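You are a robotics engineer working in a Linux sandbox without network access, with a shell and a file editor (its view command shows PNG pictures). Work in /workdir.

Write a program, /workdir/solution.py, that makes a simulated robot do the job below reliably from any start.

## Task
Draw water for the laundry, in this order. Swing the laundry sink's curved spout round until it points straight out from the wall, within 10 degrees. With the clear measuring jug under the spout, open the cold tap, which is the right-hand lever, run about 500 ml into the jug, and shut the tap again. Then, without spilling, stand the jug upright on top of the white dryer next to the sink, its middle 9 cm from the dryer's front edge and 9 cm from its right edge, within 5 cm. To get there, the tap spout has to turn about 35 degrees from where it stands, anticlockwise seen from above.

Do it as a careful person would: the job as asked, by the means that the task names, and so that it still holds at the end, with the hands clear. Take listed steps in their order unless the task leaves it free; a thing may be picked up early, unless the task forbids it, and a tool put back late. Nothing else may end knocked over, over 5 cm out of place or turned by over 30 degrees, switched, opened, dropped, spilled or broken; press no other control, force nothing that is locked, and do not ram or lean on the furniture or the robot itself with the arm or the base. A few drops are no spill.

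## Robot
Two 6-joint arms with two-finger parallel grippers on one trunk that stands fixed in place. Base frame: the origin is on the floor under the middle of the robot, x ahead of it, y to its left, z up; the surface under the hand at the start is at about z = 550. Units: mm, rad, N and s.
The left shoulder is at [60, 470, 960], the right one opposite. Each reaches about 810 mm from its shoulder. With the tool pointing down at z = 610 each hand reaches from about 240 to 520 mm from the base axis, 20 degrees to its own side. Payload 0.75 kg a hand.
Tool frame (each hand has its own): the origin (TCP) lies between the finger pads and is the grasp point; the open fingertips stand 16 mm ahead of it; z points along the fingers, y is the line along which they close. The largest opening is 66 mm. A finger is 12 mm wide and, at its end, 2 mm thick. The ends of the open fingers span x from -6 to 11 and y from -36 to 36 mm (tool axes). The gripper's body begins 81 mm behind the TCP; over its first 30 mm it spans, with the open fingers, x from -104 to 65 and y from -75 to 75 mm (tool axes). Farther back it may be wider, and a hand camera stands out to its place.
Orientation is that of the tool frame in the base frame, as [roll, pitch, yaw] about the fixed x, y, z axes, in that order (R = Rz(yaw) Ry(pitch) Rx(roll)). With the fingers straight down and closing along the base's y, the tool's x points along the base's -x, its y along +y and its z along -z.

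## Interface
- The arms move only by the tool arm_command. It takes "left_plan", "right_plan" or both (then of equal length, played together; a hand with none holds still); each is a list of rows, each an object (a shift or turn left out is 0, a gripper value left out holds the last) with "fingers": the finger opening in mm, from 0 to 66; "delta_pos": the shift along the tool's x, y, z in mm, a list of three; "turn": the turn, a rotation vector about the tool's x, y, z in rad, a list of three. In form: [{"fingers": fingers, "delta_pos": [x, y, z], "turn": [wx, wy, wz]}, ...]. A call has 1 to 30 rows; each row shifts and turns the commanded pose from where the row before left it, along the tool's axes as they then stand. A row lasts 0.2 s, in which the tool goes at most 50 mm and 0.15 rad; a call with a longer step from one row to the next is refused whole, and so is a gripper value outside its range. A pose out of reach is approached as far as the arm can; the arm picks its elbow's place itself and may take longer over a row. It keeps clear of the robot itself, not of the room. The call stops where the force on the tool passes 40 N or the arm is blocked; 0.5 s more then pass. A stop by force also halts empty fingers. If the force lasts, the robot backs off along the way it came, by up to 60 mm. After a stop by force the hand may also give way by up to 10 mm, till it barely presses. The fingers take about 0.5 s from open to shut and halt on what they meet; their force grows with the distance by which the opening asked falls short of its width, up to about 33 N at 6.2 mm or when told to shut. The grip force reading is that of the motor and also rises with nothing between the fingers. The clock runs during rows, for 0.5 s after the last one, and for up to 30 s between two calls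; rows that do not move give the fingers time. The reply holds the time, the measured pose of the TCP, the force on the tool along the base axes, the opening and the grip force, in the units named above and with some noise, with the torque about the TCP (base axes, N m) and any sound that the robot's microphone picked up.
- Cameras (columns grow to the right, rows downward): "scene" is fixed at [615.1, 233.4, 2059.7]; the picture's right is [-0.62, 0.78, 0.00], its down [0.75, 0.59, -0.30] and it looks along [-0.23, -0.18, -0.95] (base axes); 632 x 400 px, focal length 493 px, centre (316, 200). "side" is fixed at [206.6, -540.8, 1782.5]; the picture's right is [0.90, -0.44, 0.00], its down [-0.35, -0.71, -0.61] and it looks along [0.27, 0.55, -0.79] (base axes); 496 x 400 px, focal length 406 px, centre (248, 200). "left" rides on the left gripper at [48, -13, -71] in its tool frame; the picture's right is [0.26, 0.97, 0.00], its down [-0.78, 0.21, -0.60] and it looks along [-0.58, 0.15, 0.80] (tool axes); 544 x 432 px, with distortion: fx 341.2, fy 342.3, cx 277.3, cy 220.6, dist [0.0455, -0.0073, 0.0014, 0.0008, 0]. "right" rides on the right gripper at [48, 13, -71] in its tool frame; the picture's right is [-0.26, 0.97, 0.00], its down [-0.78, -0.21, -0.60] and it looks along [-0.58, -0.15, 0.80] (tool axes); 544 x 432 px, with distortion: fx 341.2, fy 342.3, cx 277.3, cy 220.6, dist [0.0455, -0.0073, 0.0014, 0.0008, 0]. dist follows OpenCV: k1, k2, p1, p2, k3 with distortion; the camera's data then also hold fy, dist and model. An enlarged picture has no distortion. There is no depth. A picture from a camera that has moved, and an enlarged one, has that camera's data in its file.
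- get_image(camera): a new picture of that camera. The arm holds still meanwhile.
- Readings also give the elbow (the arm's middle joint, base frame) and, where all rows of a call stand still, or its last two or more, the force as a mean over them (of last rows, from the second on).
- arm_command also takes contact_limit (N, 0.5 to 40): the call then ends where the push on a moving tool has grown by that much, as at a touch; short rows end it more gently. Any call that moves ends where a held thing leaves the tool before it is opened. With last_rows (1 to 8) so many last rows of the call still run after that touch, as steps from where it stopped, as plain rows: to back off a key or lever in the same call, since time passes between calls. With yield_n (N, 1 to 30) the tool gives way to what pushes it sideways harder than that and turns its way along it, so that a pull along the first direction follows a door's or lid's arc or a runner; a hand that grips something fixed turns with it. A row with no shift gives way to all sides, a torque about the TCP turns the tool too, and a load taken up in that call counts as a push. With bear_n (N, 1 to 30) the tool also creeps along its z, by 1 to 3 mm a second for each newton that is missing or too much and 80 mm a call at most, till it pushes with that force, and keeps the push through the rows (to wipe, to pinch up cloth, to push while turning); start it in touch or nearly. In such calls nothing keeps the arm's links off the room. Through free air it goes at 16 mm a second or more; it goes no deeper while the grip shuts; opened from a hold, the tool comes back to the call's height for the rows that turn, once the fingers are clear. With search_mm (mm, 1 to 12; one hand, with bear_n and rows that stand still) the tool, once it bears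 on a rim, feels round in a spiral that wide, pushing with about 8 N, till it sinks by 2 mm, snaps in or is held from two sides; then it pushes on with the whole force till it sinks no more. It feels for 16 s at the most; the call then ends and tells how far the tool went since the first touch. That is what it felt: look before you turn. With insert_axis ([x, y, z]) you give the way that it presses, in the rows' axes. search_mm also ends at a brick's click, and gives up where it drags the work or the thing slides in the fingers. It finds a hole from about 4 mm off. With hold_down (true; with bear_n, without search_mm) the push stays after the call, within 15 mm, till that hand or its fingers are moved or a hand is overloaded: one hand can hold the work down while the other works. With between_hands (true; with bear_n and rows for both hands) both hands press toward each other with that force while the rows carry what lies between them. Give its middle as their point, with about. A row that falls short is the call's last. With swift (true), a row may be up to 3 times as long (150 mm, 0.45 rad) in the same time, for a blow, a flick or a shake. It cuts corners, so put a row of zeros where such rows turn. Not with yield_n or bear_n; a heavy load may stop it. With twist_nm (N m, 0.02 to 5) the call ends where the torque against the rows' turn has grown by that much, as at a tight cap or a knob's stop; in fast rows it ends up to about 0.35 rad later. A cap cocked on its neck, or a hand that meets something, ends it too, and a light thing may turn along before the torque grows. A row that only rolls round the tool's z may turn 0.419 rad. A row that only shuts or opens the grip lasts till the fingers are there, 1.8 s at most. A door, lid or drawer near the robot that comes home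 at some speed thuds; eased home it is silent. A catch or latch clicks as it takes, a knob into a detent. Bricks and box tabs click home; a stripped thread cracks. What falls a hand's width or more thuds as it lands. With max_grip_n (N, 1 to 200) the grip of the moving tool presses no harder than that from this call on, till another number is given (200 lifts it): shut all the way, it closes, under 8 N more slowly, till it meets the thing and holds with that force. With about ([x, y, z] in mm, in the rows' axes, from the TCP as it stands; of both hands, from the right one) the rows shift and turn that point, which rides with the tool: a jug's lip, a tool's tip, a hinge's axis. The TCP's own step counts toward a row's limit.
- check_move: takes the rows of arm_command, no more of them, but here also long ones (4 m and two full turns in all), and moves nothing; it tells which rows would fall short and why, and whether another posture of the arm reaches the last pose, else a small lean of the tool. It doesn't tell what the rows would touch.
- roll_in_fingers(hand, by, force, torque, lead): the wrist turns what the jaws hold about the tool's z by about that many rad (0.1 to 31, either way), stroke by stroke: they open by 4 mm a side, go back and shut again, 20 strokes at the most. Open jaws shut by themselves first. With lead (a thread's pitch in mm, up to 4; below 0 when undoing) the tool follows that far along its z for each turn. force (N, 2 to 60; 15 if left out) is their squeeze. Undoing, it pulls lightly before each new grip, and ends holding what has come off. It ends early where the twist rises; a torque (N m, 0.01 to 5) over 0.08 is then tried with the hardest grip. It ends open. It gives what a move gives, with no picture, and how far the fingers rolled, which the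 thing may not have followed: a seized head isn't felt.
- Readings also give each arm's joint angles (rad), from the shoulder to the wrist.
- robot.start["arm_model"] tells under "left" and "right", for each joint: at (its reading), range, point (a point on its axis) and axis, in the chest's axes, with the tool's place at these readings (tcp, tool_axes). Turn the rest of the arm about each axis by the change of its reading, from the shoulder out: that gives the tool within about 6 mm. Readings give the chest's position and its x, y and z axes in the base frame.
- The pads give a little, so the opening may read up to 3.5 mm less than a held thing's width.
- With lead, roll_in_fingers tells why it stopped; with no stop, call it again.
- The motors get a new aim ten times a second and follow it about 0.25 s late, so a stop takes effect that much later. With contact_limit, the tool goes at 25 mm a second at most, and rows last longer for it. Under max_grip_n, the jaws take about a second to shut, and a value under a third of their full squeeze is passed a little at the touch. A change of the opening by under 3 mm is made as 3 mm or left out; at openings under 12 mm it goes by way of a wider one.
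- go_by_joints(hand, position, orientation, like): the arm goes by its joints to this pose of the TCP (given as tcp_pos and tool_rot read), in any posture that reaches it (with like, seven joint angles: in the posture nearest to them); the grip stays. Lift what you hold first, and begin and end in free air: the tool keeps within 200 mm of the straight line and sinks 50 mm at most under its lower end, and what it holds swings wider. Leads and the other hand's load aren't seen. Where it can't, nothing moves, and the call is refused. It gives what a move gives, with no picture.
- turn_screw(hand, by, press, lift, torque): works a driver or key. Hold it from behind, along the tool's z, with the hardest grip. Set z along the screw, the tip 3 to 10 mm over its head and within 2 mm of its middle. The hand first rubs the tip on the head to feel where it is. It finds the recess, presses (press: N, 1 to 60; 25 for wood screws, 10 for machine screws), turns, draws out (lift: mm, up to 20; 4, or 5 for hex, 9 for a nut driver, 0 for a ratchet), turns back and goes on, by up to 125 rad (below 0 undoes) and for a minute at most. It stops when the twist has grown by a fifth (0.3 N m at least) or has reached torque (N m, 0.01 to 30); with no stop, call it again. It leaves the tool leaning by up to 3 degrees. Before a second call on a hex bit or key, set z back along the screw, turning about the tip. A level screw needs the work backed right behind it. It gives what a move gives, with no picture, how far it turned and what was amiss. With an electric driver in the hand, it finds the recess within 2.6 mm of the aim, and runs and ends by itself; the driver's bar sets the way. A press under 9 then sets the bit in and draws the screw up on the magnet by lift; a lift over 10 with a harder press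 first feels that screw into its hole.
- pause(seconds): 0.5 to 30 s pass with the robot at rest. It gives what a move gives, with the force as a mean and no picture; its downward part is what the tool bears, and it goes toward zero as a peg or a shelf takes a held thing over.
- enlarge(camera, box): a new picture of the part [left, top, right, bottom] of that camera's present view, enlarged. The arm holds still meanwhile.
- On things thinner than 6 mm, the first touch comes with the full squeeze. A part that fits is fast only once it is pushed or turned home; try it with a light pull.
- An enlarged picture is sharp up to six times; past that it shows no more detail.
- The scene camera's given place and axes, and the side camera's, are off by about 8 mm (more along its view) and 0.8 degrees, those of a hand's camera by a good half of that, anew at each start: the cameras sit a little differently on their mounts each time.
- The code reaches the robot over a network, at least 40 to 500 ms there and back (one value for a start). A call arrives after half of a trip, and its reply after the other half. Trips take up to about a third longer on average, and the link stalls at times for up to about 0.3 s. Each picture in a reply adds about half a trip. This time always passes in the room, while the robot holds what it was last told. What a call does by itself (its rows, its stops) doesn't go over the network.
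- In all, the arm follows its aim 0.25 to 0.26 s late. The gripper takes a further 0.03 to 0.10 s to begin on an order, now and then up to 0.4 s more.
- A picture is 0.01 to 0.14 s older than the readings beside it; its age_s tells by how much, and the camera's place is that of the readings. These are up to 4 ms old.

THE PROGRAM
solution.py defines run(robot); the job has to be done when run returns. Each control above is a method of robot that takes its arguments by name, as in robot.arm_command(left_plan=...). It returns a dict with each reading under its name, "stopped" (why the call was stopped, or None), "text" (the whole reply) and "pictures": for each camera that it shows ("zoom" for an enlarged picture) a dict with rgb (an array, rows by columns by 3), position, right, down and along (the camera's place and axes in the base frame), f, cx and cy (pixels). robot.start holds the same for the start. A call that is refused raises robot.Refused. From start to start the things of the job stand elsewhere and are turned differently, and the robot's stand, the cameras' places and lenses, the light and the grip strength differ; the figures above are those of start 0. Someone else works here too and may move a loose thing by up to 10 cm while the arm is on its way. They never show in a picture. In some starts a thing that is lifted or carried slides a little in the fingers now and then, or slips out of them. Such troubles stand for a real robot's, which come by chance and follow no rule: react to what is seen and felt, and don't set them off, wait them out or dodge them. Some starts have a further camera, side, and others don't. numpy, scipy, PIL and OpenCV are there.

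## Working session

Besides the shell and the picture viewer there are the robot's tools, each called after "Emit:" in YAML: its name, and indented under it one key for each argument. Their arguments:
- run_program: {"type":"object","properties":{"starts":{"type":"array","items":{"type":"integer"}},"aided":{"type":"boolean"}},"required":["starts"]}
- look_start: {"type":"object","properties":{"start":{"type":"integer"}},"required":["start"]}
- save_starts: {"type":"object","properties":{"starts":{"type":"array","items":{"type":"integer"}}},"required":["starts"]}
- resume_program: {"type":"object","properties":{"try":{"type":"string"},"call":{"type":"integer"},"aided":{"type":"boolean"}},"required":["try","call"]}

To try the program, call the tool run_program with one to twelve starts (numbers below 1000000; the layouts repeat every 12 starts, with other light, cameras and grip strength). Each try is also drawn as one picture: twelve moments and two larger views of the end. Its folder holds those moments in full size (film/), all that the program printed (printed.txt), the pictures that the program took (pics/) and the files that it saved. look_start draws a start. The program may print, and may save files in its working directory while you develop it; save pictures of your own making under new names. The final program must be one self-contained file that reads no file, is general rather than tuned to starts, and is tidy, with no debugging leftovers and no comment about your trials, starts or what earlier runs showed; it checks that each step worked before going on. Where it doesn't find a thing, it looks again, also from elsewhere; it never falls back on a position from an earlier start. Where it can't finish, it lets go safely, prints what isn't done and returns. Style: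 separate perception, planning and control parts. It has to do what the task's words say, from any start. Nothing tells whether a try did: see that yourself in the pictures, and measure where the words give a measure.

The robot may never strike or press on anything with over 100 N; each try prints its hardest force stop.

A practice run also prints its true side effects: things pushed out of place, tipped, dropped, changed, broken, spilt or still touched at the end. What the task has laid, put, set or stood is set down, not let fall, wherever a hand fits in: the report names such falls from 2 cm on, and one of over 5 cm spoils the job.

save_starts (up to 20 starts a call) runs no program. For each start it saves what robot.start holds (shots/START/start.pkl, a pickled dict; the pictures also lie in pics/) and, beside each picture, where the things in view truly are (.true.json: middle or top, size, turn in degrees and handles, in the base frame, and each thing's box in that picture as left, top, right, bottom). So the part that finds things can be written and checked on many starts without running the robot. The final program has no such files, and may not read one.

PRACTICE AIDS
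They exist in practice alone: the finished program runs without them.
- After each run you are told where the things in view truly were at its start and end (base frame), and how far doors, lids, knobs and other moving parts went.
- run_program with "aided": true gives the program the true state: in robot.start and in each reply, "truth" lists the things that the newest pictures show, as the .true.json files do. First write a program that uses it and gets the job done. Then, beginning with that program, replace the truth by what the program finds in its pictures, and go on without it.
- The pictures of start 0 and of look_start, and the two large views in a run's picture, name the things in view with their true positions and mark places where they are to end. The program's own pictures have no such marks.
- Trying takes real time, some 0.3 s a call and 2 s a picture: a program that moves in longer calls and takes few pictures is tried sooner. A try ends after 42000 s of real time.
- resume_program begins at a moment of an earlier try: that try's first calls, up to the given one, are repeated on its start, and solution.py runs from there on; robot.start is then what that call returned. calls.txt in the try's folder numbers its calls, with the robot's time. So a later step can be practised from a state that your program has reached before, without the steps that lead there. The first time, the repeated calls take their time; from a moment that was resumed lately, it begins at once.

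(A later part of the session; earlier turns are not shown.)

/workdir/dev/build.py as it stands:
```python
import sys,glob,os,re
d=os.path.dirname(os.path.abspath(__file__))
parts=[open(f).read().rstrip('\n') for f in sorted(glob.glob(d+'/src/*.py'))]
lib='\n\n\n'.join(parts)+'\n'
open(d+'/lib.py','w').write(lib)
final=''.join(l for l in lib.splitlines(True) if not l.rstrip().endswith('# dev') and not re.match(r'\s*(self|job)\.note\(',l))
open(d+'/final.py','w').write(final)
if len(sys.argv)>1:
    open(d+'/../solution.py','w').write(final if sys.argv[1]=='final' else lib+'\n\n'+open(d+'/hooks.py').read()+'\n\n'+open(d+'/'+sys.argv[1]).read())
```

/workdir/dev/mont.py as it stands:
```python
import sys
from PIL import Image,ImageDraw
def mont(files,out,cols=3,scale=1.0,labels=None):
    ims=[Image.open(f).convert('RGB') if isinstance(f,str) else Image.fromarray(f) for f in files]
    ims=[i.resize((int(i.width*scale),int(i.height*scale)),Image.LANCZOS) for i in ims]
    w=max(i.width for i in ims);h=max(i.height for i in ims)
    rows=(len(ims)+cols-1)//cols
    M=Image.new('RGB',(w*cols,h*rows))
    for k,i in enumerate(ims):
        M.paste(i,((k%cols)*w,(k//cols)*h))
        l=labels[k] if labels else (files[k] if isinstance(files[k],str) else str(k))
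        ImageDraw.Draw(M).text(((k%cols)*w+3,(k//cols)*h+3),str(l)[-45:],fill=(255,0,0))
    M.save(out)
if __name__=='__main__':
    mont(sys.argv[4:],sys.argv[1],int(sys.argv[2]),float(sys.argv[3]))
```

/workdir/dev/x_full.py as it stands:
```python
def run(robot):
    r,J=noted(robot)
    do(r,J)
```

Emit:
run_program:
  starts: [100,101,102,103,104,105,106,107,108,109,110,111]

```text
start 100: the program ran to its end; ended at 165 s after 143 calls; force stops 1, the hardest at 40 N; side effects: none; picture: runs/027_start100/film.png
truly, at the start (base frame, mm): tap spout middle [733.0, -225.0, 1130.0], turned to -35.0 degrees (shut 0.0, open 60.0); measuring jug middle [571.0, -308.0, 622.0], turned 177.0 degrees; tumble dryer top top [535.0, 410.0, 850.0], turned -90.0 degrees; hand towel middle [552.0, 549.0, 861.0], its own corners [[401.0, 650.0, 853.0], [399.0, 643.0, 859.0], [396.0, 635.0, 864.0], [415.0, 649.0, 870.0]], 26% lying open; tumble dryer program dial middle [236.0, 415.0, 776.0], turned to 0.0 degrees (shut 0.0, open 315.0); tumble dryer water tank middle [318.0, 598.0, 768.0], slid to 0.0 (shut 0.0, open 200.0)
truly, at the end (base frame, mm): tap spout middle [719.0, -271.0, 1130.0], turned to 1.1 degrees (shut 0.0, open 60.0); measuring jug middle [334.0, 191.0, 922.0], turned -112.0 degrees; tumble dryer top top [535.0, 410.0, 850.0], turned -90.0 degrees; tumble dryer program dial middle [236.0, 415.0, 776.0], turned to 0.0 degrees (shut 0.0, open 315.0); hand towel middle [552.0, 549.0, 861.0], its own corners [[401.0, 650.0, 853.0], [399.0, 643.0, 859.0], [396.0, 635.0, 864.0], [415.0, 649.0, 870.0]], 26% lying open
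truly, parts that move: tap spout turns from 0 (shut) to 60 (open) degrees: -35 at the start, -35 to 1.1 on the way, 1.1 at the end; tumble dryer program dial turns from 0 (shut) to 315 (open) degrees: 0 at the start, 0 to 0 on the way, 0 at the end; tumble dryer water tank slides from 0 (shut) to 200 (open) mm: 0 at the start, 0 to 0 on the way, 0 at the end; tumble dryer start button slides from 0 (shut) to 2 (open) mm: -0 at the start, -0 to -0 on the way, -0 at the end; hot tap turns from 0 (shut) to 85 (open) degrees: 0 at the start, 0 to 0 on the way, 0 at the end; cold tap turns from 0 (shut) to 85 (open) degrees: 0 at the start, 0 to 30.4 on the way, -0 at the end
Done: the jug stands on the dryer with about 505 ml in it.

start 101: the program ran to its end; ended at 170 s after 153 calls; force stops 0; side effects: none; picture: runs/027_start101/film.png
truly, at the start (base frame, mm): tap spout middle [733.0, -225.0, 1130.0], turned to -35.0 degrees (shut 0.0, open 60.0); measuring jug middle [595.0, -304.0, 622.0], turned 180.0 degrees; tumble dryer top top [535.0, 410.0, 850.0], turned -90.0 degrees; hand towel middle [552.0, 549.0, 861.0], its own corners [[401.0, 650.0, 853.0], [399.0, 643.0, 859.0], [396.0, 635.0, 864.0], [415.0, 649.0, 870.0]], 26% lying open; tumble dryer program dial middle [236.0, 415.0, 776.0], turned to 0.0 degrees (shut 0.0, open 315.0); tumble dryer water tank middle [318.0, 598.0, 768.0], slid to 0.0 (shut 0.0, open 200.0)
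truly, at the end (base frame, mm): tap spout middle [719.0, -272.0, 1130.0], turned to 1.4 degrees (shut 0.0, open 60.0); measuring jug middle [328.0, 192.0, 922.0], turned -112.0 degrees; tumble dryer top top [535.0, 410.0, 850.0], turned -90.0 degrees; tumble dryer program dial middle [236.0, 415.0, 776.0], turned to 0.0 degrees (shut 0.0, open 315.0); hand towel middle [552.0, 549.0, 861.0], its own corners [[401.0, 650.0, 853.0], [399.0, 643.0, 859.0], [396.0, 635.0, 864.0], [415.0, 649.0, 870.0]], 26% lying open
truly, parts that move: tap spout turns from 0 (shut) to 60 (open) degrees: -35 at the start, -35.3 to 1.4 on the way, 1.4 at the end; tumble dryer program dial turns from 0 (shut) to 315 (open) degrees: 0 at the start, 0 to 0 on the way, 0 at the end; tumble dryer water tank slides from 0 (shut) to 200 (open) mm: 0 at the start, 0 to 0 on the way, 0 at the end; tumble dryer start button slides from 0 (shut) to 2 (open) mm: -0 at the start, -0 to -0 on the way, -0 at the end; hot tap turns from 0 (shut) to 85 (open) degrees: 0 at the start, 0 to 0 on the way, 0 at the end; cold tap turns from 0 (shut) to 85 (open) degrees: 0 at the start, 0 to 28.6 on the way, 0.2 at the end
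Done: the jug stands on the dryer with about 501 ml in it.

start 102: the program ran to its end; ended at 223 s after 135 calls; force stops 0; side effects: none; picture: runs/027_start102/film.png
truly, at the start (base frame, mm): tap spout middle [733.0, -225.0, 1130.0], turned to -35.0 degrees (shut 0.0, open 60.0); measuring jug middle [593.0, -265.0, 622.0], turned 91.0 degrees; tumble dryer top top [535.0, 410.0, 850.0], turned -90.0 degrees; hand towel middle [552.0, 548.0, 861.0], its own corners [[401.0, 650.0, 853.0], [399.0, 643.0, 859.0], [397.0, 635.0, 864.0], [415.0, 649.0, 870.0]], 26% lying open; tumble dryer program dial middle [236.0, 415.0, 776.0], turned to 0.0 degrees (shut 0.0, open 315.0); tumble dryer water tank middle [318.0, 598.0, 768.0], slid to 0.0 (shut 0.0, open 200.0)
truly, at the end (base frame, mm): tap spout middle [719.0, -272.0, 1130.0], turned to 1.0 degrees (shut 0.0, open 60.0); measuring jug middle [330.0, 193.0, 922.0], turned -112.0 degrees; tumble dryer top top [535.0, 410.0, 850.0], turned -90.0 degrees; tumble dryer program dial middle [236.0, 415.0, 776.0], turned to 0.0 degrees (shut 0.0, open 315.0); hand towel middle [552.0, 548.0, 861.0], its own corners [[401.0, 650.0, 853.0], [399.0, 643.0, 859.0], [397.0, 635.0, 864.0], [415.0, 649.0, 870.0]], 26% lying open; tumble dryer water tank middle [318.0, 598.0, 768.0], slid to 0.0 (shut 0.0, open 200.0)
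truly, parts that move: tap spout turns from 0 (shut) to 60 (open) degrees: -35 at the start, -35 to 1 on the way, 1 at the end; tumble dryer program dial turns from 0 (shut) to 315 (open) degrees: 0 at the start, 0 to 0 on the way, 0 at the end; tumble dryer water tank slides from 0 (shut) to 200 (open) mm: 0 at the start, 0 to 0 on the way, 0 at the end; tumble dryer start button slides from 0 (shut) to 2 (open) mm: -0 at the start, -0 to -0 on the way, -0 at the end; hot tap turns from 0 (shut) to 85 (open) degrees: 0 at the start, 0 to 0 on the way, 0 at the end; cold tap turns from 0 (shut) to 85 (open) degrees: 0 at the start, 0 to 26.8 on the way, -0 at the end
Done: the jug stands on the dryer with about 523 ml in it.

start 103: the program ran to its end; ended at 162 s after 171 calls; force stops 1, the hardest at 40 N; side effects: none; picture: runs/027_start103/film.png
truly, at the start (base frame, mm): tap spout middle [733.0, -225.0, 1130.0], turned to -35.0 degrees (shut 0.0, open 60.0); measuring jug middle [576.0, -316.0, 622.0], turned 179.0 degrees; tumble dryer top top [535.0, 410.0, 850.0], turned -90.0 degrees; hand towel middle [552.0, 548.0, 861.0], its own corners [[401.0, 650.0, 853.0], [399.0, 643.0, 859.0], [397.0, 635.0, 864.0], [415.0, 649.0, 870.0]], 26% lying open; tumble dryer program dial middle [236.0, 415.0, 776.0], turned to 0.0 degrees (shut 0.0, open 315.0); tumble dryer water tank middle [318.0, 598.0, 768.0], slid to 0.0 (shut 0.0, open 200.0)
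truly, at the end (base frame, mm): tap spout middle [719.0, -274.0, 1130.0], turned to 2.6 degrees (shut 0.0, open 60.0); measuring jug middle [339.0, 191.0, 922.0], turned -112.0 degrees; tumble dryer top top [535.0, 410.0, 850.0], turned -90.0 degrees; hand towel middle [552.0, 548.0, 861.0], its own corners [[401.0, 650.0, 853.0], [399.0, 643.0, 859.0], [397.0, 635.0, 864.0], [415.0, 649.0, 870.0]], 26% lying open; tumble dryer program dial middle [236.0, 415.0, 776.0], turned to 0.0 degrees (shut 0.0, open 315.0); tumble dryer water tank middle [318.0, 598.0, 768.0], slid to 0.0 (shut 0.0, open 200.0)
truly, parts that move: tap spout turns from 0 (shut) to 60 (open) degrees: -35 at the start, -35 to 2.6 on the way, 2.6 at the end; tumble dryer program dial turns from 0 (shut) to 315 (open) degrees: 0 at the start, 0 to 0 on the way, 0 at the end; tumble dryer water tank slides from 0 (shut) to 200 (open) mm: 0 at the start, 0 to 0 on the way, 0 at the end; tumble dryer start button slides from 0 (shut) to 2 (open) mm: -0 at the start, -0 to -0 on the way, -0 at the end; hot tap turns from 0 (shut) to 85 (open) degrees: 0 at the start, 0 to 0 on the way, 0 at the end; cold tap turns from 0 (shut) to 85 (open) degrees: 0 at the start, 0 to 28.1 on the way, -0 at the end
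Done: the jug stands on the dryer with about 501 ml in it.

start 104: the program ran to its end; ended at 175 s after 136 calls; force stops 1, the hardest at 40 N; side effects: none; picture: runs/027_start104/film.png
truly, at the start (base frame, mm): tap spout middle [733.0, -225.0, 1130.0], turned to -35.0 degrees (shut 0.0, open 60.0); measuring jug middle [615.0, -270.0, 622.0], turned 180.0 degrees; tumble dryer top top [535.0, 410.0, 850.0], turned -90.0 degrees; tumble dryer program dial middle [236.0, 415.0, 776.0], turned to 0.0 degrees (shut 0.0, open 315.0); hand towel middle [552.0, 548.0, 861.0], its own corners [[401.0, 650.0, 853.0], [399.0, 643.0, 859.0], [397.0, 635.0, 864.0], [415.0, 649.0, 870.0]], 26% lying open; tumble dryer water tank middle [318.0, 598.0, 768.0], slid to 0.0 (shut 0.0, open 200.0); hand towel middle [552.0, 248.0, 861.0], its own corners [[401.0, 350.0, 853.0], [399.0, 343.0, 859.0], [396.0, 335.0, 864.0], [415.0, 349.0, 870.0]], 26% lying open
truly, at the end (base frame, mm): tap spout middle [719.0, -272.0, 1130.0], turned to 1.1 degrees (shut 0.0, open 60.0); measuring jug middle [337.0, 193.0, 922.0], turned -112.0 degrees; tumble dryer top top [535.0, 410.0, 850.0], turned -90.0 degrees; hand towel middle [552.0, 548.0, 861.0], its own corners [[401.0, 650.0, 853.0], [399.0, 643.0, 859.0], [397.0, 635.0, 864.0], [415.0, 649.0, 870.0]], 26% lying open; tumble dryer program dial middle [236.0, 415.0, 776.0], turned to 0.0 degrees (shut 0.0, open 315.0); tumble dryer water tank middle [318.0, 598.0, 768.0], slid to 0.0 (shut 0.0, open 200.0); hand towel middle [552.0, 248.0, 861.0], its own corners [[401.0, 350.0, 853.0], [399.0, 343.0, 859.0], [396.0, 335.0, 864.0], [415.0, 349.0, 870.0]], 26% lying open
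truly, parts that move: tap spout turns from 0 (shut) to 60 (open) degrees: -35 at the start, -35.1 to 1.1 on the way, 1.1 at the end; tumble dryer program dial turns from 0 (shut) to 315 (open) degrees: 0 at the start, 0 to 0 on the way, 0 at the end; tumble dryer water tank slides from 0 (shut) to 200 (open) mm: 0 at the start, 0 to 0 on the way, 0 at the end; tumble dryer start button slides from 0 (shut) to 2 (open) mm: -0 at the start, -0 to -0 on the way, -0 at the end; hot tap turns from 0 (shut) to 85 (open) degrees: 0 at the start, 0 to 0 on the way, 0 at the end; cold tap turns from 0 (shut) to 85 (open) degrees: 0 at the start, 0 to 27.1 on the way, -0 at the end
Done: the jug stands on the dryer with about 484 ml in it.

start 105: the program ran to its end; ended at 215 s after 145 calls; force stops 1, the hardest at 40 N; side effects: none; picture: runs/027_start105/film.png
truly, at the start (base frame, mm): tap spout middle [733.0, -275.0, 1130.0], turned to -35.0 degrees (shut 0.0, open 60.0); measuring jug middle [533.0, -298.0, 622.0], turned -3.0 degrees; tumble dryer top top [535.0, 360.0, 850.0], turned -90.0 degrees; hand towel middle [552.0, 498.0, 861.0], its own corners [[401.0, 600.0, 853.0], [399.0, 593.0, 859.0], [396.0, 585.0, 864.0], [415.0, 599.0, 870.0]], 26% lying open; tumble dryer water tank middle [318.0, 548.0, 768.0], slid to 0.0 (shut 0.0, open 200.0); tumble dryer program dial middle [236.0, 365.0, 776.0], turned to 0.0 degrees (shut 0.0, open 315.0)
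truly, at the end (base frame, mm): tap spout middle [719.0, -322.0, 1130.0], turned to 1.3 degrees (shut 0.0, open 60.0); measuring jug middle [334.0, 139.0, 922.0], turned -114.0 degrees; tumble dryer top top [535.0, 360.0, 850.0], turned -90.0 degrees; hand towel middle [552.0, 498.0, 861.0], its own corners [[401.0, 600.0, 853.0], [399.0, 593.0, 859.0], [396.0, 585.0, 864.0], [415.0, 599.0, 870.0]], 26% lying open; tumble dryer program dial middle [236.0, 365.0, 776.0], turned to 0.0 degrees (shut 0.0, open 315.0); tumble dryer water tank middle [318.0, 548.0, 768.0], slid to 0.0 (shut 0.0, open 200.0)
truly, parts that move: tap spout turns from 0 (shut) to 60 (open) degrees: -35 at the start, -35 to 1.3 on the way, 1.3 at the end; tumble dryer water tank slides from 0 (shut) to 200 (open) mm: 0 at the start, 0 to 0 on the way, 0 at the end; tumble dryer program dial turns from 0 (shut) to 315 (open) degrees: 0 at the start, 0 to 0 on the way, 0 at the end; tumble dryer start button slides from 0 (shut) to 2 (open) mm: -0 at the start, -0 to -0 on the way, -0 at the end; hot tap turns from 0 (shut) to 85 (open) degrees: 0 at the start, 0 to 0 on the way, 0 at the end; cold tap turns from 0 (shut) to 85 (open) degrees: 0 at the start, 0 to 27.3 on the way, -0 at the end
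Done: the jug stands on the dryer with about 514 ml in it.

start 106: the program ran to its end; ended at 182 s after 147 calls; force stops 0; side effects: measuring jug tipped; spilled 243 ml or g; spilled 78 ml, which were soaked up; something was spilt; picture: runs/027_start106/film.png
truly, at the start (base frame, mm): tap spout middle [733.0, -275.0, 1130.0], turned to -35.0 degrees (shut 0.0, open 60.0); measuring jug middle [593.0, -353.0, 622.0], turned -90.0 degrees; tumble dryer top top [535.0, 360.0, 850.0], turned -90.0 degrees; hand towel middle [552.0, 498.0, 861.0], its own corners [[401.0, 600.0, 853.0], [399.0, 593.0, 859.0], [396.0, 585.0, 864.0], [415.0, 599.0, 870.0]], 26% lying open; tumble dryer water tank middle [318.0, 548.0, 768.0], slid to 0.0 (shut 0.0, open 200.0); tumble dryer program dial middle [236.0, 365.0, 776.0], turned to 0.0 degrees (shut 0.0, open 315.0)
truly, at the end (base frame, mm): tap spout middle [719.0, -320.0, 1130.0], turned to 0.1 degrees (shut 0.0, open 60.0); measuring jug middle [358.0, 169.0, 923.0], turned -44.0 degrees; tumble dryer top top [535.0, 360.0, 850.0], turned -90.0 degrees; tumble dryer start button middle [244.0, 105.0, 760.0], slid to -0.0 (shut 0.0, open 2.0); hand towel middle [552.0, 498.0, 861.0], its own corners [[401.0, 600.0, 853.0], [399.0, 593.0, 859.0], [396.0, 585.0, 864.0], [415.0, 599.0, 870.0]], 26% lying open; tumble dryer program dial middle [236.0, 365.0, 776.0], turned to 0.0 degrees (shut 0.0, open 315.0); tumble dryer water tank middle [318.0, 548.0, 768.0], slid to 0.0 (shut 0.0, open 200.0)
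truly, parts that move: tap spout turns from 0 (shut) to 60 (open) degrees: -35 at the start, -36.1 to 0.1 on the way, 0.1 at the end; tumble dryer water tank slides from 0 (shut) to 200 (open) mm: 0 at the start, 0 to 0 on the way, 0 at the end; tumble dryer program dial turns from 0 (shut) to 315 (open) degrees: 0 at the start, 0 to 0 on the way, 0 at the end; tumble dryer start button slides from 0 (shut) to 2 (open) mm: -0 at the start, -0 to -0 on the way, -0 at the end; hot tap turns from 0 (shut) to 85 (open) degrees: 0 at the start, 0 to 0 on the way, 0 at the end; cold tap turns from 0 (shut) to 85 (open) degrees: 0 at the start, 0 to 28.6 on the way, -0 at the end
Stopped: the right arm cannot reach [218. 197. 996.]. Not done: stand the jug in its place on the dryer

start 107: the program ran to its end; ended at 141 s after 145 calls; force stops 2, the hardest at 40 N; side effects: none; picture: runs/027_start107/film.png
truly, at the start (base frame, mm): tap spout middle [733.0, -225.0, 1130.0], turned to -35.0 degrees (shut 0.0, open 60.0); measuring jug middle [595.0, -305.0, 622.0], turned 180.0 degrees; tumble dryer top top [535.0, 410.0, 850.0], turned -90.0 degrees; hand towel middle [552.0, 548.0, 861.0], its own corners [[401.0, 650.0, 853.0], [399.0, 643.0, 859.0], [397.0, 635.0, 864.0], [415.0, 649.0, 870.0]], 26% lying open; tumble dryer program dial middle [236.0, 415.0, 776.0], turned to 0.0 degrees (shut 0.0, open 315.0); tumble dryer water tank middle [318.0, 598.0, 768.0], slid to 0.0 (shut 0.0, open 200.0)
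truly, at the end (base frame, mm): tap spout middle [719.0, -273.0, 1130.0], turned to 1.7 degrees (shut 0.0, open 60.0); measuring jug middle [330.0, 190.0, 922.0], turned -112.0 degrees; tumble dryer top top [535.0, 410.0, 850.0], turned -90.0 degrees; tumble dryer program dial middle [236.0, 415.0, 776.0], turned to 0.0 degrees (shut 0.0, open 315.0); hand towel middle [552.0, 548.0, 861.0], its own corners [[401.0, 650.0, 853.0], [399.0, 643.0, 859.0], [397.0, 635.0, 864.0], [415.0, 649.0, 870.0]], 26% lying open
truly, parts that move: tap spout turns from 0 (shut) to 60 (open) degrees: -35 at the start, -35 to 1.7 on the way, 1.7 at the end; tumble dryer program dial turns from 0 (shut) to 315 (open) degrees: 0 at the start, 0 to 0 on the way, 0 at the end; tumble dryer water tank slides from 0 (shut) to 200 (open) mm: 0 at the start, 0 to 0 on the way, 0 at the end; tumble dryer start button slides from 0 (shut) to 2 (open) mm: -0 at the start, -0 to -0 on the way, -0 at the end; hot tap turns from 0 (shut) to 85 (open) degrees: 0 at the start, 0 to 0 on the way, 0 at the end; cold tap turns from 0 (shut) to 85 (open) degrees: 0 at the start, 0 to 31.7 on the way, -0 at the end
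Done: the jug stands on the dryer with about 501 ml in it.

start 108: the program ran to its end; ended at 161 s after 153 calls; force stops 0; side effects: none; picture: runs/027_start108/film.png
truly, at the start (base frame, mm): tap spout middle [733.0, -225.0, 1130.0], turned to -35.0 degrees (shut 0.0, open 60.0); measuring jug middle [589.0, -318.0, 622.0], turned 2.0 degrees; tumble dryer top top [535.0, 410.0, 850.0], turned -90.0 degrees; hand towel middle [552.0, 548.0, 861.0], its own corners [[401.0, 650.0, 853.0], [399.0, 643.0, 859.0], [397.0, 635.0, 864.0], [415.0, 649.0, 870.0]], 26% lying open; tumble dryer program dial middle [236.0, 415.0, 776.0], turned to 0.0 degrees (shut 0.0, open 315.0); tumble dryer water tank middle [318.0, 598.0, 768.0], slid to 0.0 (shut 0.0, open 200.0)
truly, at the end (base frame, mm): tap spout middle [719.0, -269.0, 1130.0], turned to -0.8 degrees (shut 0.0, open 60.0); measuring jug middle [333.0, 193.0, 922.0], turned -112.0 degrees; tumble dryer top top [535.0, 410.0, 850.0], turned -90.0 degrees; hand towel middle [552.0, 548.0, 861.0], its own corners [[401.0, 650.0, 853.0], [399.0, 643.0, 859.0], [397.0, 635.0, 864.0], [415.0, 649.0, 870.0]], 26% lying open; tumble dryer program dial middle [236.0, 415.0, 776.0], turned to 0.0 degrees (shut 0.0, open 315.0); tumble dryer water tank middle [318.0, 598.0, 768.0], slid to 0.0 (shut 0.0, open 200.0)
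truly, parts that move: tap spout turns from 0 (shut) to 60 (open) degrees: -35 at the start, -35 to -0.8 on the way, -0.8 at the end; tumble dryer program dial turns from 0 (shut) to 315 (open) degrees: 0 at the start, 0 to 0 on the way, 0 at the end; tumble dryer water tank slides from 0 (shut) to 200 (open) mm: 0 at the start, 0 to 0 on the way, 0 at the end; tumble dryer start button slides from 0 (shut) to 2 (open) mm: -0 at the start, -0 to -0 on the way, -0 at the end; hot tap turns from 0 (shut) to 85 (open) degrees: 0 at the start, 0 to 0 on the way, 0 at the end; cold tap turns from 0 (shut) to 85 (open) degrees: 0 at the start, 0 to 28.5 on the way, -0 at the end
Done: the jug stands on the dryer with about 501 ml in it.

start 109: the program ran to its end; ended at 208 s after 162 calls; force stops 0; side effects: none; picture: runs/027_start109/film.png
truly, at the start (base frame, mm): tap spout middle [733.0, -175.0, 1130.0], turned to -35.0 degrees (shut 0.0, open 60.0); measuring jug middle [596.0, -230.0, 622.0], turned 1.0 degrees; tumble dryer top top [535.0, 460.0, 850.0], turned -90.0 degrees; tumble dryer program dial middle [236.0, 465.0, 776.0], turned to 0.0 degrees (shut 0.0, open 315.0); hand towel middle [552.0, 599.0, 861.0], its own corners [[401.0, 700.0, 853.0], [399.0, 693.0, 859.0], [396.0, 685.0, 864.0], [415.0, 699.0, 870.0]], 26% lying open; lint roller middle [614.0, 320.0, 1446.0], turned -96.0 degrees
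truly, at the end (base frame, mm): tap spout middle [719.0, -218.0, 1130.0], turned to -1.5 degrees (shut 0.0, open 60.0); measuring jug middle [314.0, 227.0, 922.0], turned -110.0 degrees; tumble dryer top top [535.0, 460.0, 850.0], turned -90.0 degrees; lint roller middle [614.0, 320.0, 1446.0], turned -96.0 degrees; tumble dryer program dial middle [236.0, 465.0, 776.0], turned to 0.0 degrees (shut 0.0, open 315.0); hand towel middle [552.0, 599.0, 861.0], its own corners [[401.0, 700.0, 853.0], [399.0, 693.0, 859.0], [396.0, 685.0, 864.0], [415.0, 699.0, 870.0]], 26% lying open; hand towel middle [552.0, 299.0, 861.0], its own corners [[401.0, 400.0, 853.0], [399.0, 393.0, 859.0], [396.0, 385.0, 864.0], [415.0, 399.0, 870.0]], 26% lying open
truly, parts that move: tap spout turns from 0 (shut) to 60 (open) degrees: -35 at the start, -35 to -1.5 on the way, -1.5 at the end; tumble dryer program dial turns from 0 (shut) to 315 (open) degrees: 0 at the start, 0 to 0 on the way, 0 at the end; hot tap turns from 0 (shut) to 85 (open) degrees: 0 at the start, 0 to 0 on the way, 0 at the end; cold tap turns from 0 (shut) to 85 (open) degrees: 0 at the start, 0 to 27.2 on the way, -0 at the end
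Done: the jug stands on the dryer with about 505 ml in it.

start 110: the program ran to its end; ended at 159 s after 149 calls; force stops 0; side effects: none; picture: runs/027_start110/film.png
truly, at the start (base frame, mm): tap spout middle [733.0, -225.0, 1130.0], turned to -35.0 degrees (shut 0.0, open 60.0); measuring jug middle [595.0, -309.0, 622.0], turned 180.0 degrees; tumble dryer top top [535.0, 410.0, 850.0], turned -90.0 degrees; hand towel middle [552.0, 549.0, 861.0], its own corners [[401.0, 650.0, 853.0], [399.0, 643.0, 859.0], [396.0, 635.0, 864.0], [415.0, 649.0, 870.0]], 26% lying open; tumble dryer program dial middle [236.0, 415.0, 776.0], turned to 0.0 degrees (shut 0.0, open 315.0); tumble dryer water tank middle [318.0, 598.0, 768.0], slid to 0.0 (shut 0.0, open 200.0)
truly, at the end (base frame, mm): tap spout middle [719.0, -271.0, 1130.0], turned to 1.0 degrees (shut 0.0, open 60.0); measuring jug middle [335.0, 193.0, 922.0], turned -112.0 degrees; tumble dryer top top [535.0, 410.0, 850.0], turned -90.0 degrees; tumble dryer program dial middle [236.0, 415.0, 776.0], turned to 0.0 degrees (shut 0.0, open 315.0); hand towel middle [552.0, 549.0, 861.0], its own corners [[401.0, 650.0, 853.0], [399.0, 643.0, 859.0], [396.0, 635.0, 864.0], [415.0, 649.0, 870.0]], 26% lying open; tumble dryer water tank middle [318.0, 598.0, 768.0], slid to 0.0 (shut 0.0, open 200.0)
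truly, parts that move: tap spout turns from 0 (shut) to 60 (open) degrees: -35 at the start, -35 to 1 on the way, 1 at the end; tumble dryer program dial turns from 0 (shut) to 315 (open) degrees: 0 at the start, 0 to 0 on the way, 0 at the end; tumble dryer water tank slides from 0 (shut) to 200 (open) mm: 0 at the start, 0 to 0 on the way, 0 at the end; tumble dryer start button slides from 0 (shut) to 2 (open) mm: -0 at the start, -0 to -0 on the way, -0 at the end; hot tap turns from 0 (shut) to 85 (open) degrees: 0 at the start, 0 to 0 on the way, 0 at the end; cold tap turns from 0 (shut) to 85 (open) degrees: 0 at the start, 0 to 27.9 on the way, -0 at the end
Done: the jug stands on the dryer with about 510 ml in it.

start 111: the program ran to its end; ended at 173 s after 155 calls; force stops 0; side effects: spilled 137 ml or g; spilled 43 ml, which were soaked up; something was spilt; picture: runs/027_start111/film.png
truly, at the start (base frame, mm): tap spout middle [733.0, -175.0, 1130.0], turned to -35.0 degrees (shut 0.0, open 60.0); measuring jug middle [573.0, -189.0, 622.0], turned 89.0 degrees; tumble dryer top top [535.0, 460.0, 850.0], turned -90.0 degrees; tumble dryer program dial middle [236.0, 465.0, 776.0], turned to 0.0 degrees (shut 0.0, open 315.0); lint roller middle [614.0, 320.0, 1446.0], turned -96.0 degrees; hand towel middle [552.0, 599.0, 861.0], its own corners [[401.0, 700.0, 853.0], [399.0, 693.0, 859.0], [396.0, 685.0, 864.0], [415.0, 699.0, 870.0]], 26% lying open
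truly, at the end (base frame, mm): tap spout middle [719.0, -220.0, 1130.0], turned to 0.2 degrees (shut 0.0, open 60.0); measuring jug middle [317.0, 224.0, 922.0], turned -111.0 degrees; tumble dryer top top [535.0, 460.0, 850.0], turned -90.0 degrees; tumble dryer program dial middle [236.0, 465.0, 776.0], turned to 0.0 degrees (shut 0.0, open 315.0); hand towel middle [552.0, 599.0, 861.0], its own corners [[401.0, 700.0, 853.0], [399.0, 693.0, 859.0], [396.0, 685.0, 864.0], [415.0, 699.0, 870.0]], 26% lying open
truly, parts that move: tap spout turns from 0 (shut) to 60 (open) degrees: -35 at the start, -35.6 to 0.2 on the way, 0.2 at the end; tumble dryer program dial turns from 0 (shut) to 315 (open) degrees: 0 at the start, 0 to 0 on the way, 0 at the end; hot tap turns from 0 (shut) to 85 (open) degrees: 0 at the start, 0 to 0 on the way, 0 at the end; cold tap turns from 0 (shut) to 85 (open) degrees: 0 at the start, 0 to 27.5 on the way, -0 at the end
Done: the jug stands on the dryer with about 488 ml in it.
```

```bash
cd /workdir; for r in 106 111; do tail -32 runs/027_start$r/calls.txt | tr '\n' ';' | cut -c1-1200; echo; ls runs/027_start$r/pics | grep png | tail -14 | tr '\n' ' '; echo; done; cd dev; python3 mont.py m.png 4 0.5 $(ls ../runs/027_start106/pics/*_right.png | tail -7) $(ls ../runs/027_start106/film/* | tail -1) $(ls ../runs/027_start111/pics/*_right.png | tail -8)
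```

```text
116 133.3 s enlarge;117 133.7 s enlarge;118 136.6 s go_by_joints;119 136.8 s enlarge;120 139.2 s arm_command;121 140.1 s arm_command;122 141.1 s arm_command;123 142.4 s arm_command;124 144.0 s arm_command;125 145.5 s go_by_joints;126 147.5 s go_by_joints;127 150.4 s arm_command;128 150.6 s get_image;129 153.4 s arm_command;130 153.6 s get_image;131 155.9 s go_by_joints;132 156.2 s get_image;133 159.0 s arm_command;134 159.2 s get_image;135 162.4 s arm_command;136 162.7 s get_image;137 163.9 s arm_command;138 165.9 s go_by_joints;139 166.1 s get_image;140 168.7 s arm_command;141 172.4 s arm_command;142 174.0 s arm_command;143 175.9 s arm_command;144 180.0 s go_by_joints;145 180.2 s get_image;146 180.6 s enlarge;147 182.3 s arm_command;

133_zoom.png 134_zoom.png 135_zoom.png 137_zoom.png 138_zoom.png 140_zoom.png 151_right.png 153_right.png 155_right.png 158_right.png 160_right.png 163_right.png 171_right.png 172_zoom.png 
124 123.1 s enlarge;125 125.7 s go_by_joints;126 125.8 s enlarge;127 128.0 s arm_command;128 128.8 s arm_command;129 129.7 s arm_command;130 130.7 s arm_command;131 132.2 s arm_command;132 133.8 s go_by_joints;133 135.7 s go_by_joints;134 138.6 s arm_command;135 138.7 s get_image;136 141.2 s arm_command;137 141.3 s get_image;138 143.3 s go_by_joints;139 143.4 s get_image;140 146.2 s arm_command;141 146.3 s get_image;142 149.0 s arm_command;143 149.1 s get_image;144 151.4 s arm_command;145 151.6 s get_image;146 153.8 s arm_command;147 158.8 s arm_command;148 160.9 s arm_command;149 163.0 s arm_command;150 164.5 s arm_command;151 166.3 s arm_command;152 170.6 s go_by_joints;153 170.7 s get_image;154 171.0 s enlarge;155 173.2 s go_by_joints;

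139_zoom.png 140_zoom.png 141_zoom.png 142_zoom.png 143_zoom.png 145_zoom.png 156_right.png 159_right.png 161_right.png 163_right.png 166_right.png 168_right.png 178_right.png 179_zoom.png 
```

View /workdir/dev/m.png

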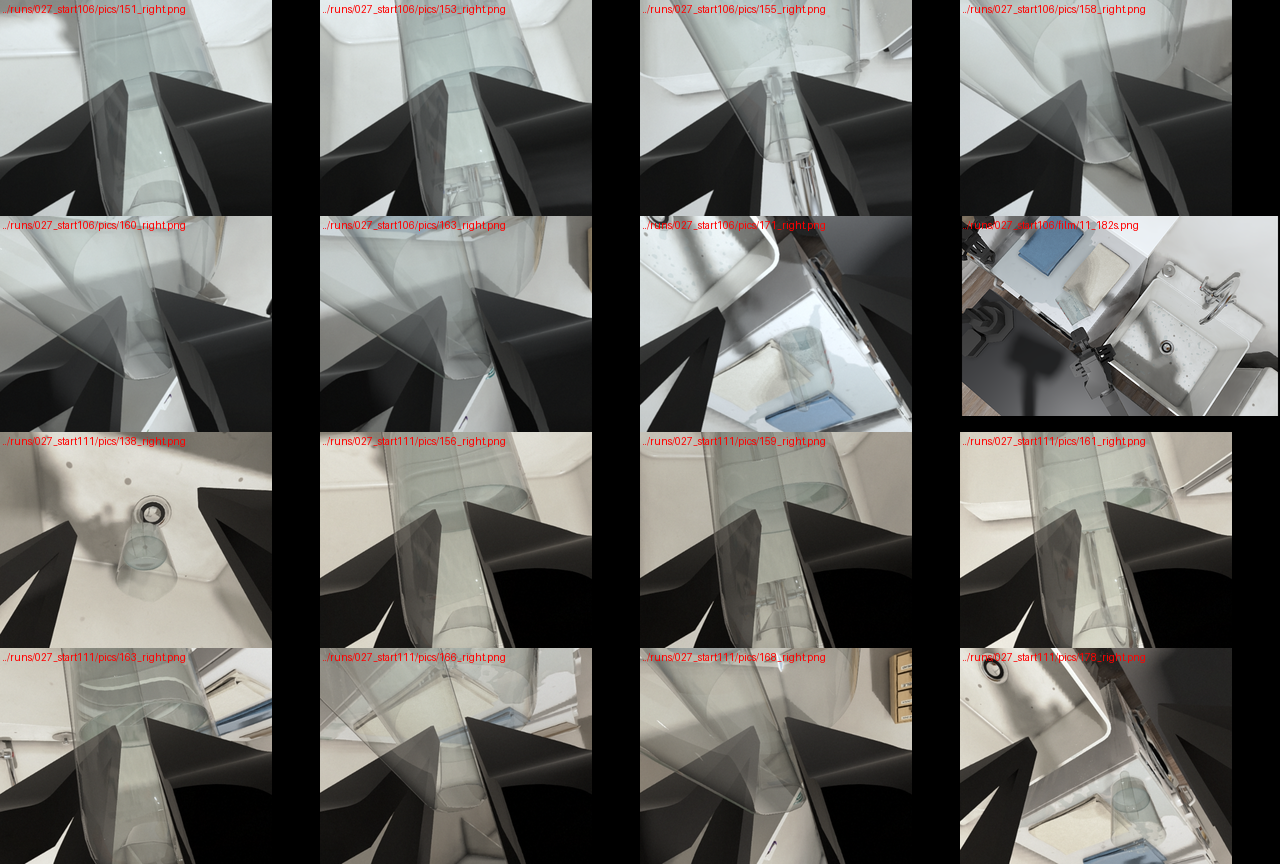

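```bash
cd /workdir/dev; cp ../solution.py final_v1.py; python3 build.py x_full.py; cat x_hold.py x_hold2.py | cut -c1-220; cat tilt.txt | head -20
```

```text
def run(robot):
    r,J=noted(robot)
    for step in (J.survey,J.swing_spout,J.set_jug_under_spout,J.fill_jug,J.take_jug):
        J.note(step.__name__); step()
    arm,jug=J.arm,J.jug
    arm.weight = J.JUG_WEIGHT + J.volume * 0.00981
    arm.weight_at = (np.array([0, 0, 45]) - handle_hold()[0]) @ handle_hold()[1]
    arm.through([raised(held(jug, handle_hold()), 3 * i) for i in range(1, 9)])
    J.note('lifted')
    low = jug.origin + 35 * UP
    inner = radial_pose(arm.shoulder, jug.origin, 445, 0, 0)[0]
    high = Sink.RIM + 60
    P=carry_poses(arm.shoulder,[low, inner + 720 * UP, inner + high * UP],12)+carry_poses(arm.shoulder,[inner + high * UP, np.r_[J.spot[:2], high+20]],12)
    for i in range(0,len(P),4):
        arm.through(P[i:i+4]); J.note('carried')
        if r.truth['measuring jug']['tilt']>24: break
def run(robot):
    r,J=noted(robot); restore(J,'014_start8',121)
    arm=J.arm
    J.eye.look()
    jug=J.jug
    arm.weight = J.JUG_WEIGHT + J.volume * 0.00981
    arm.weight_at = (np.array([0, 0, 45]) - handle_hold()[0]) @ handle_hold()[1]
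    arm.through([raised(held(jug, handle_hold()), 4 * i) for i in range(1, 10)]); J.note('lifted')
    low = jug.origin + 40 * UP
    inner = radial_pose(arm.shoulder, jug.origin, 445, 0, 0)[0]
    high = Sink.RIM + 60
    P=carry_poses(arm.shoulder,[low, inner + 720 * UP, inner + high * UP],12)+carry_poses(arm.shoulder,[inner + high * UP, np.r_[J.spot[:2], high+20]],12)
    P=P+P[::-1]+P
    last=None
    for i in range(0,len(P),5):
        arm.through(P[i:i+5]); s=in_hand(r,arm); rel=float(s.split()[3])
        if last is None or abs(rel-last)>1.5: J.note('carried',i); last=rel
        if r.truth['measuring jug']['tilt']>24: break
    J.note('carried','end',i)
45 68 105
```

Emit:
run_program:
  starts: [106,111]
  aided: true

```text
start 106: the program ran to its end; ended at 179 s after 151 calls; force stops 0; side effects: measuring jug tipped; spilled 433 ml or g; spilled 53 ml, which were soaked up; measuring jug is still touched; something was spilt; picture: runs/028_start106/film.png
truly, at the start (base frame, mm): tap spout middle [733.0, -275.0, 1130.0], turned to -35.0 degrees (shut 0.0, open 60.0); measuring jug middle [593.0, -353.0, 622.0], turned -90.0 degrees; tumble dryer top top [535.0, 360.0, 850.0], turned -90.0 degrees; hand towel middle [552.0, 498.0, 861.0], its own corners [[401.0, 600.0, 853.0], [399.0, 593.0, 859.0], [396.0, 585.0, 864.0], [415.0, 599.0, 870.0]], 26% lying open; tumble dryer water tank middle [318.0, 548.0, 768.0], slid to 0.0 (shut 0.0, open 200.0); tumble dryer program dial middle [236.0, 365.0, 776.0], turned to 0.0 degrees (shut 0.0, open 315.0)
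truly, at the end (base frame, mm): tap spout middle [719.0, -320.0, 1130.0], turned to 0.3 degrees (shut 0.0, open 60.0); measuring jug middle [189.0, 120.0, 874.0], turned 179.0 degrees; tumble dryer top top [535.0, 360.0, 850.0], turned -90.0 degrees; hand towel middle [552.0, 498.0, 861.0], its own corners [[401.0, 600.0, 853.0], [399.0, 593.0, 859.0], [396.0, 585.0, 864.0], [415.0, 599.0, 870.0]], 26% lying open; tumble dryer program dial middle [236.0, 365.0, 776.0], turned to 0.0 degrees (shut 0.0, open 315.0); tumble dryer water tank middle [318.0, 548.0, 768.0], slid to 0.0 (shut 0.0, open 200.0)
truly, parts that move: tap spout turns from 0 (shut) to 60 (open) degrees: -35 at the start, -36.2 to 0.3 on the way, 0.3 at the end; tumble dryer water tank slides from 0 (shut) to 200 (open) mm: 0 at the start, 0 to 0 on the way, 0 at the end; tumble dryer program dial turns from 0 (shut) to 315 (open) degrees: 0 at the start, 0 to 0 on the way, 0 at the end; tumble dryer start button slides from 0 (shut) to 2 (open) mm: -0 at the start, -0 to -0 on the way, -0 at the end; hot tap turns from 0 (shut) to 85 (open) degrees: 0 at the start, 0 to 0 on the way, 0 at the end; cold tap turns from 0 (shut) to 85 (open) degrees: 0 at the start, 0 to 28.3 on the way, -0 at the end
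Stopped: the jug was not seen standing on the dryer. Not done: stand the jug in its place on the dryer

start 111: the program ran to its end; ended at 164 s after 152 calls; force stops 2, the hardest at 40 N; side effects: none; picture: runs/028_start111/film.png
truly, at the start (base frame, mm): tap spout middle [733.0, -175.0, 1130.0], turned to -35.0 degrees (shut 0.0, open 60.0); measuring jug middle [573.0, -189.0, 622.0], turned 89.0 degrees; tumble dryer top top [535.0, 460.0, 850.0], turned -90.0 degrees; tumble dryer program dial middle [236.0, 465.0, 776.0], turned to 0.0 degrees (shut 0.0, open 315.0); lint roller middle [614.0, 320.0, 1446.0], turned -96.0 degrees; hand towel middle [552.0, 599.0, 861.0], its own corners [[401.0, 700.0, 853.0], [399.0, 693.0, 859.0], [396.0, 685.0, 864.0], [415.0, 699.0, 870.0]], 26% lying open
truly, at the end (base frame, mm): tap spout middle [719.0, -221.0, 1130.0], turned to 0.5 degrees (shut 0.0, open 60.0); measuring jug middle [315.0, 224.0, 922.0], turned -110.0 degrees; tumble dryer top top [535.0, 460.0, 850.0], turned -90.0 degrees; tumble dryer program dial middle [236.0, 465.0, 776.0], turned to 0.0 degrees (shut 0.0, open 315.0); hand towel middle [552.0, 599.0, 861.0], its own corners [[401.0, 700.0, 853.0], [399.0, 693.0, 859.0], [396.0, 685.0, 864.0], [415.0, 699.0, 870.0]], 26% lying open
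truly, parts that move: tap spout turns from 0 (shut) to 60 (open) degrees: -35 at the start, -35.4 to 0.5 on the way, 0.5 at the end; tumble dryer program dial turns from 0 (shut) to 315 (open) degrees: 0 at the start, 0 to 0 on the way, 0 at the end; hot tap turns from 0 (shut) to 85 (open) degrees: 0 at the start, 0 to 0 on the way, 0 at the end; cold tap turns from 0 (shut) to 85 (open) degrees: 0 at the start, 0 to 27.8 on the way, -0 at the end
STOP 56 lead stopped in row 8 (right hand): the force on the tool passed its limit at 40 N (the readings are from after the stop); the commanded pose is now the measured one
STOP 108 lever stopped in row 7 (right hand): the force on the tool passed its limit at 40 N (the readings are from after the stop); the commanded pose is now the measured one
Done: the jug stands on the dryer with about 492 ml in it.
```

```bash
cd /workdir; for r in 028_start106 028_start111 022_start6; do echo $r; grep -aE " (seat|lower|rest|released|deliver)" runs/$r/notes.txt | cut -c1-200; done; cd dev; python3 mont.py m.png 3 0.7 $(ls ../runs/028_start106/pics/*_right.png | tail -9 | head -6)
```

```text
028_start106
125.0 #116 deliver_jug | e=[-1.4  0.2 -1.8] F=[ 0. -0.  4.] w=66.0 q=[19, 16, 109, -3, 54, 0]
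147.1 #127 seat 44.95 79.08 0.37 tilt 1 seat 45.6 foot 585.0 tool 44.5 | e=[-2.6 -0.1 -3.6] F=[ 10.   3. -24.] w=14.1 q=[12, 50, 111, -23, -27, 10]
149.9 #129 seat 45.15 79.07 0.34 tilt 0 seat 45.4 foot 720.0 tool 45.8 | e=[ 1.6 -2.9  1.7] F=[ 11.   2. -21.] w=14.1 q=[16, 15, 145, -4, -27, 1]
152.4 #131 seat 49.33 82.10 0.32 tilt 5 seat 50.0 foot 919.0 tool 45.4 | e=[-0.4  1.4  3.6] F=[  4.   2. -16.] w=14.7 q=[17, -20, 129, -2, 25, -1]
155.2 #133 seat 49.60 82.72 0.40 tilt 3 seat 50.6 foot 929.0 tool 47.5 | e=[0.7 0.1 1.1] F=[-10. -11. -10.] w=14.4 q=[42, -12, 122, -3, 21, 0]
158.0 #135 seat 57.48 96.39 0.13 tilt 60 seat 108.7 foot 838.0 tool 48.2 | e=[-1.   0.6  5.9] F=[ -8. -14.  -8.] w=15.6 q=[60, 9, 99, -3, 23, 0]
160.2 #137 seat 53.92 96.06 0.24 tilt 61 seat 112.9 foot 828.0 tool 52.7 | e=[ 0.7  0.4 13.7] F=[ -8. -20.  -1.] w=15.6 q=[67, 23, 83, -4, 21, 0]
162.9 #138 lower tilt 66 seat 119.1 foot 825.0 tool 54.0 | e=[ 1.6  5.9 35.9] F=[ -5. -12.   9.] w=15.9 q=[67, 25, 82, -3, 19, -1]
165.1 #139 rest tilt 71 seat 129.6 foot 819.0 tool 58.7 | e=[ 2.   4.5 43.6] F=[ 5. 13. 20.] w=15.9 q=[67, 23, 90, -2, 8, -2]
166.6 #140 released tilt 81 seat 137.1 foot 827.0 tool 56.0 | e=[ 0.8  0.3 19.4] F=[1. 2. 5.] w=66.0 q=[67, 24, 91, -3, 8, 0]
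178.9 #151 released tilt 85 seat -56.8 foot 782.0 tool 0.4 | e=[-0.8  1.9 -2.3] F=[ -7. -17.  -9.] w=66.0 q=[67, 21, 55, -2, 102, 0]
028_start111
118.7 #123 deliver_jug | e=[-0.8 -0.9 -1.1] F=[2. 1. 6.] w=66.0 q=[28, 16, 109, -1, 56, -3]
138.5 #134 seat 45.26 83.12 0.41 tilt 2 seat 46.2 foot 580.0 tool 44.5 | e=[-2.7 -1.8 -3.6] F=[ 10.   7. -24.] w=14.3 q=[26, 52, 106, 2, -21, -4]
141.3 #136 seat 46.01 82.83 0.40 tilt 1 seat 46.6 foot 720.0 tool 45.6 | e=[-0.5  0.4  1.9] F=[ 10.   6. -24.] w=14.3 q=[25, 14, 145, -3, -24, -1]
143.5 #138 seat 46.10 83.45 0.33 tilt 1 seat 46.1 foot 929.0 tool 45.8 | e=[ 0.4 -1.6  2.4] F=[  3.   2. -18.] w=14.3 q=[25, -20, 129, -2, 27, -2]
146.1 #140 seat 46.10 83.67 0.29 tilt 1 seat 45.9 foot 928.0 tool 45.6 | e=[-2.  -0.5  0.7] F=[-11. -11. -10.] w=14.3 q=[49, -5, 115, -2, 26, -2]
148.7 #142 seat 43.71 84.60 0.25 tilt 1 seat 46.5 foot 917.0 tool 45.5 | e=[-2.5 -1.6 -1.2] F=[-10. -20. -12.] w=14.3 q=[65, 21, 82, -2, 32, -2]
150.9 #144 seat 56.31 91.12 0.43 tilt 15 seat 58.6 foot 844.0 tool 43.6 | e=[-1.   0.4 -0.6] F=[ -9. -23. -10.] w=15.0 q=[70, 42, 53, -2, 43, -2]
153.6 #145 lower tilt 9 seat 59.2 foot 848.0 tool 50.3 | e=[-1.7 -0.6  0.5] F=[2. 2. 1.] w=15.0 q=[70, 42, 57, -2, 31, -2]
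155.6 #146 rest tilt 1 seat 55.1 foot 849.0 tool 56.3 | e=[-1.4  1.2  0.4] F=[ 8. 24.  1.] w=14.7 q=[70, 39, 70, -2, 16, -2]
157.1 #147 released tilt 0 seat 56.3 foot 850.0 tool 56.1 | e=[-2.   0.  -2.5] F=[ 3.  6. -3.] w=65.6 q=[70, 39, 70, -2, 16, -2]
022_start6
134.8 #142 deliver_jug | e=[-1.  -0.6 -1.7] F=[ 2. -0.  5.] w=66.0 q=[22, 16, 110, 4, 55, 1]
151.4 #153 seat 44.06 81.21 0.21 tilt 0 seat 45.6 foot 550.0 tool 45.3 | e=[ 2.6  1.5 -0. ] F=[-14.  -5.  16.] w=14.3 q=[19, 58, 105, 5, -27, 0]
154.6 #155 seat 44.54 82.14 0.23 tilt 1 seat 45.2 foot 585.0 tool 44.9 | e=[-0.9  0.6 -2. ] F=[ 12.   2. -24.] w=14.3 q=[19, 50, 109, 5, -24, 0]
157.1 #157 seat 80.18 120.79 0.19 tilt 33 seat 78.6 foot 630.0 tool 45.7 | e=[4.1 1.9 3.3] F=[ 12.   2. -22.] w=20.4 q=[18, 14, 145, 4, -24, 1]
158.8 #159 seat 89.68 125.25 0.15 tilt 27 seat 89.4 foot 908.0 tool 63.0 | e=[-0.1 -1.5  4. ] F=[  2.   1. -18.] w=20.4 q=[18, -22, 127, 5, 12, 0]
161.5 #161 seat 87.11 127.73 0.14 tilt 22 seat 89.8 foot 921.0 tool 67.8 | e=[-1.4 -0.5  2.8] F=[-12. -10.  -9.] w=20.4 q=[44, -9, 117, -3, 4, 8]
164.2 #163 seat 90.82 124.23 0.19 tilt 24 seat 90.4 foot 906.0 tool 66.1 | e=[-0.6 -0.2  0.1] F=[-12. -18. -12.] w=20.4 q=[61, 16, 87, 4, 11, 1]
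166.0 #165 seat 77.91 109.73 0.13 tilt 22 seat 89.9 foot 868.0 tool 67.9 | e=[-1.5  0.  -0.4] F=[-13. -25. -10.] w=20.4 q=[67, 35, 66, 5, 12, 1]
169.3 #166 lower tilt 23 seat 86.9 foot 840.0 tool 63.5 | e=[-0.4  2.2 17.7] F=[ 7. 14. -3.] w=20.4 q=[67, 33, 71, 4, 13, 1]
171.5 #167 rest tilt 2 seat 77.4 foot 848.0 tool 80.0 | e=[-0.   3.1 18.1] F=[ 3.  5. 15.] w=20.4 q=[67, 31, 94, 5, -25, 1]
172.9 #168 released tilt 0 seat 77.8 foot 850.0 tool 77.5 | e=[-0.8  0.3 -5.5] F=[2. 2. 3.] w=65.9 q=[67, 33, 94, 5, -25, 0]
```

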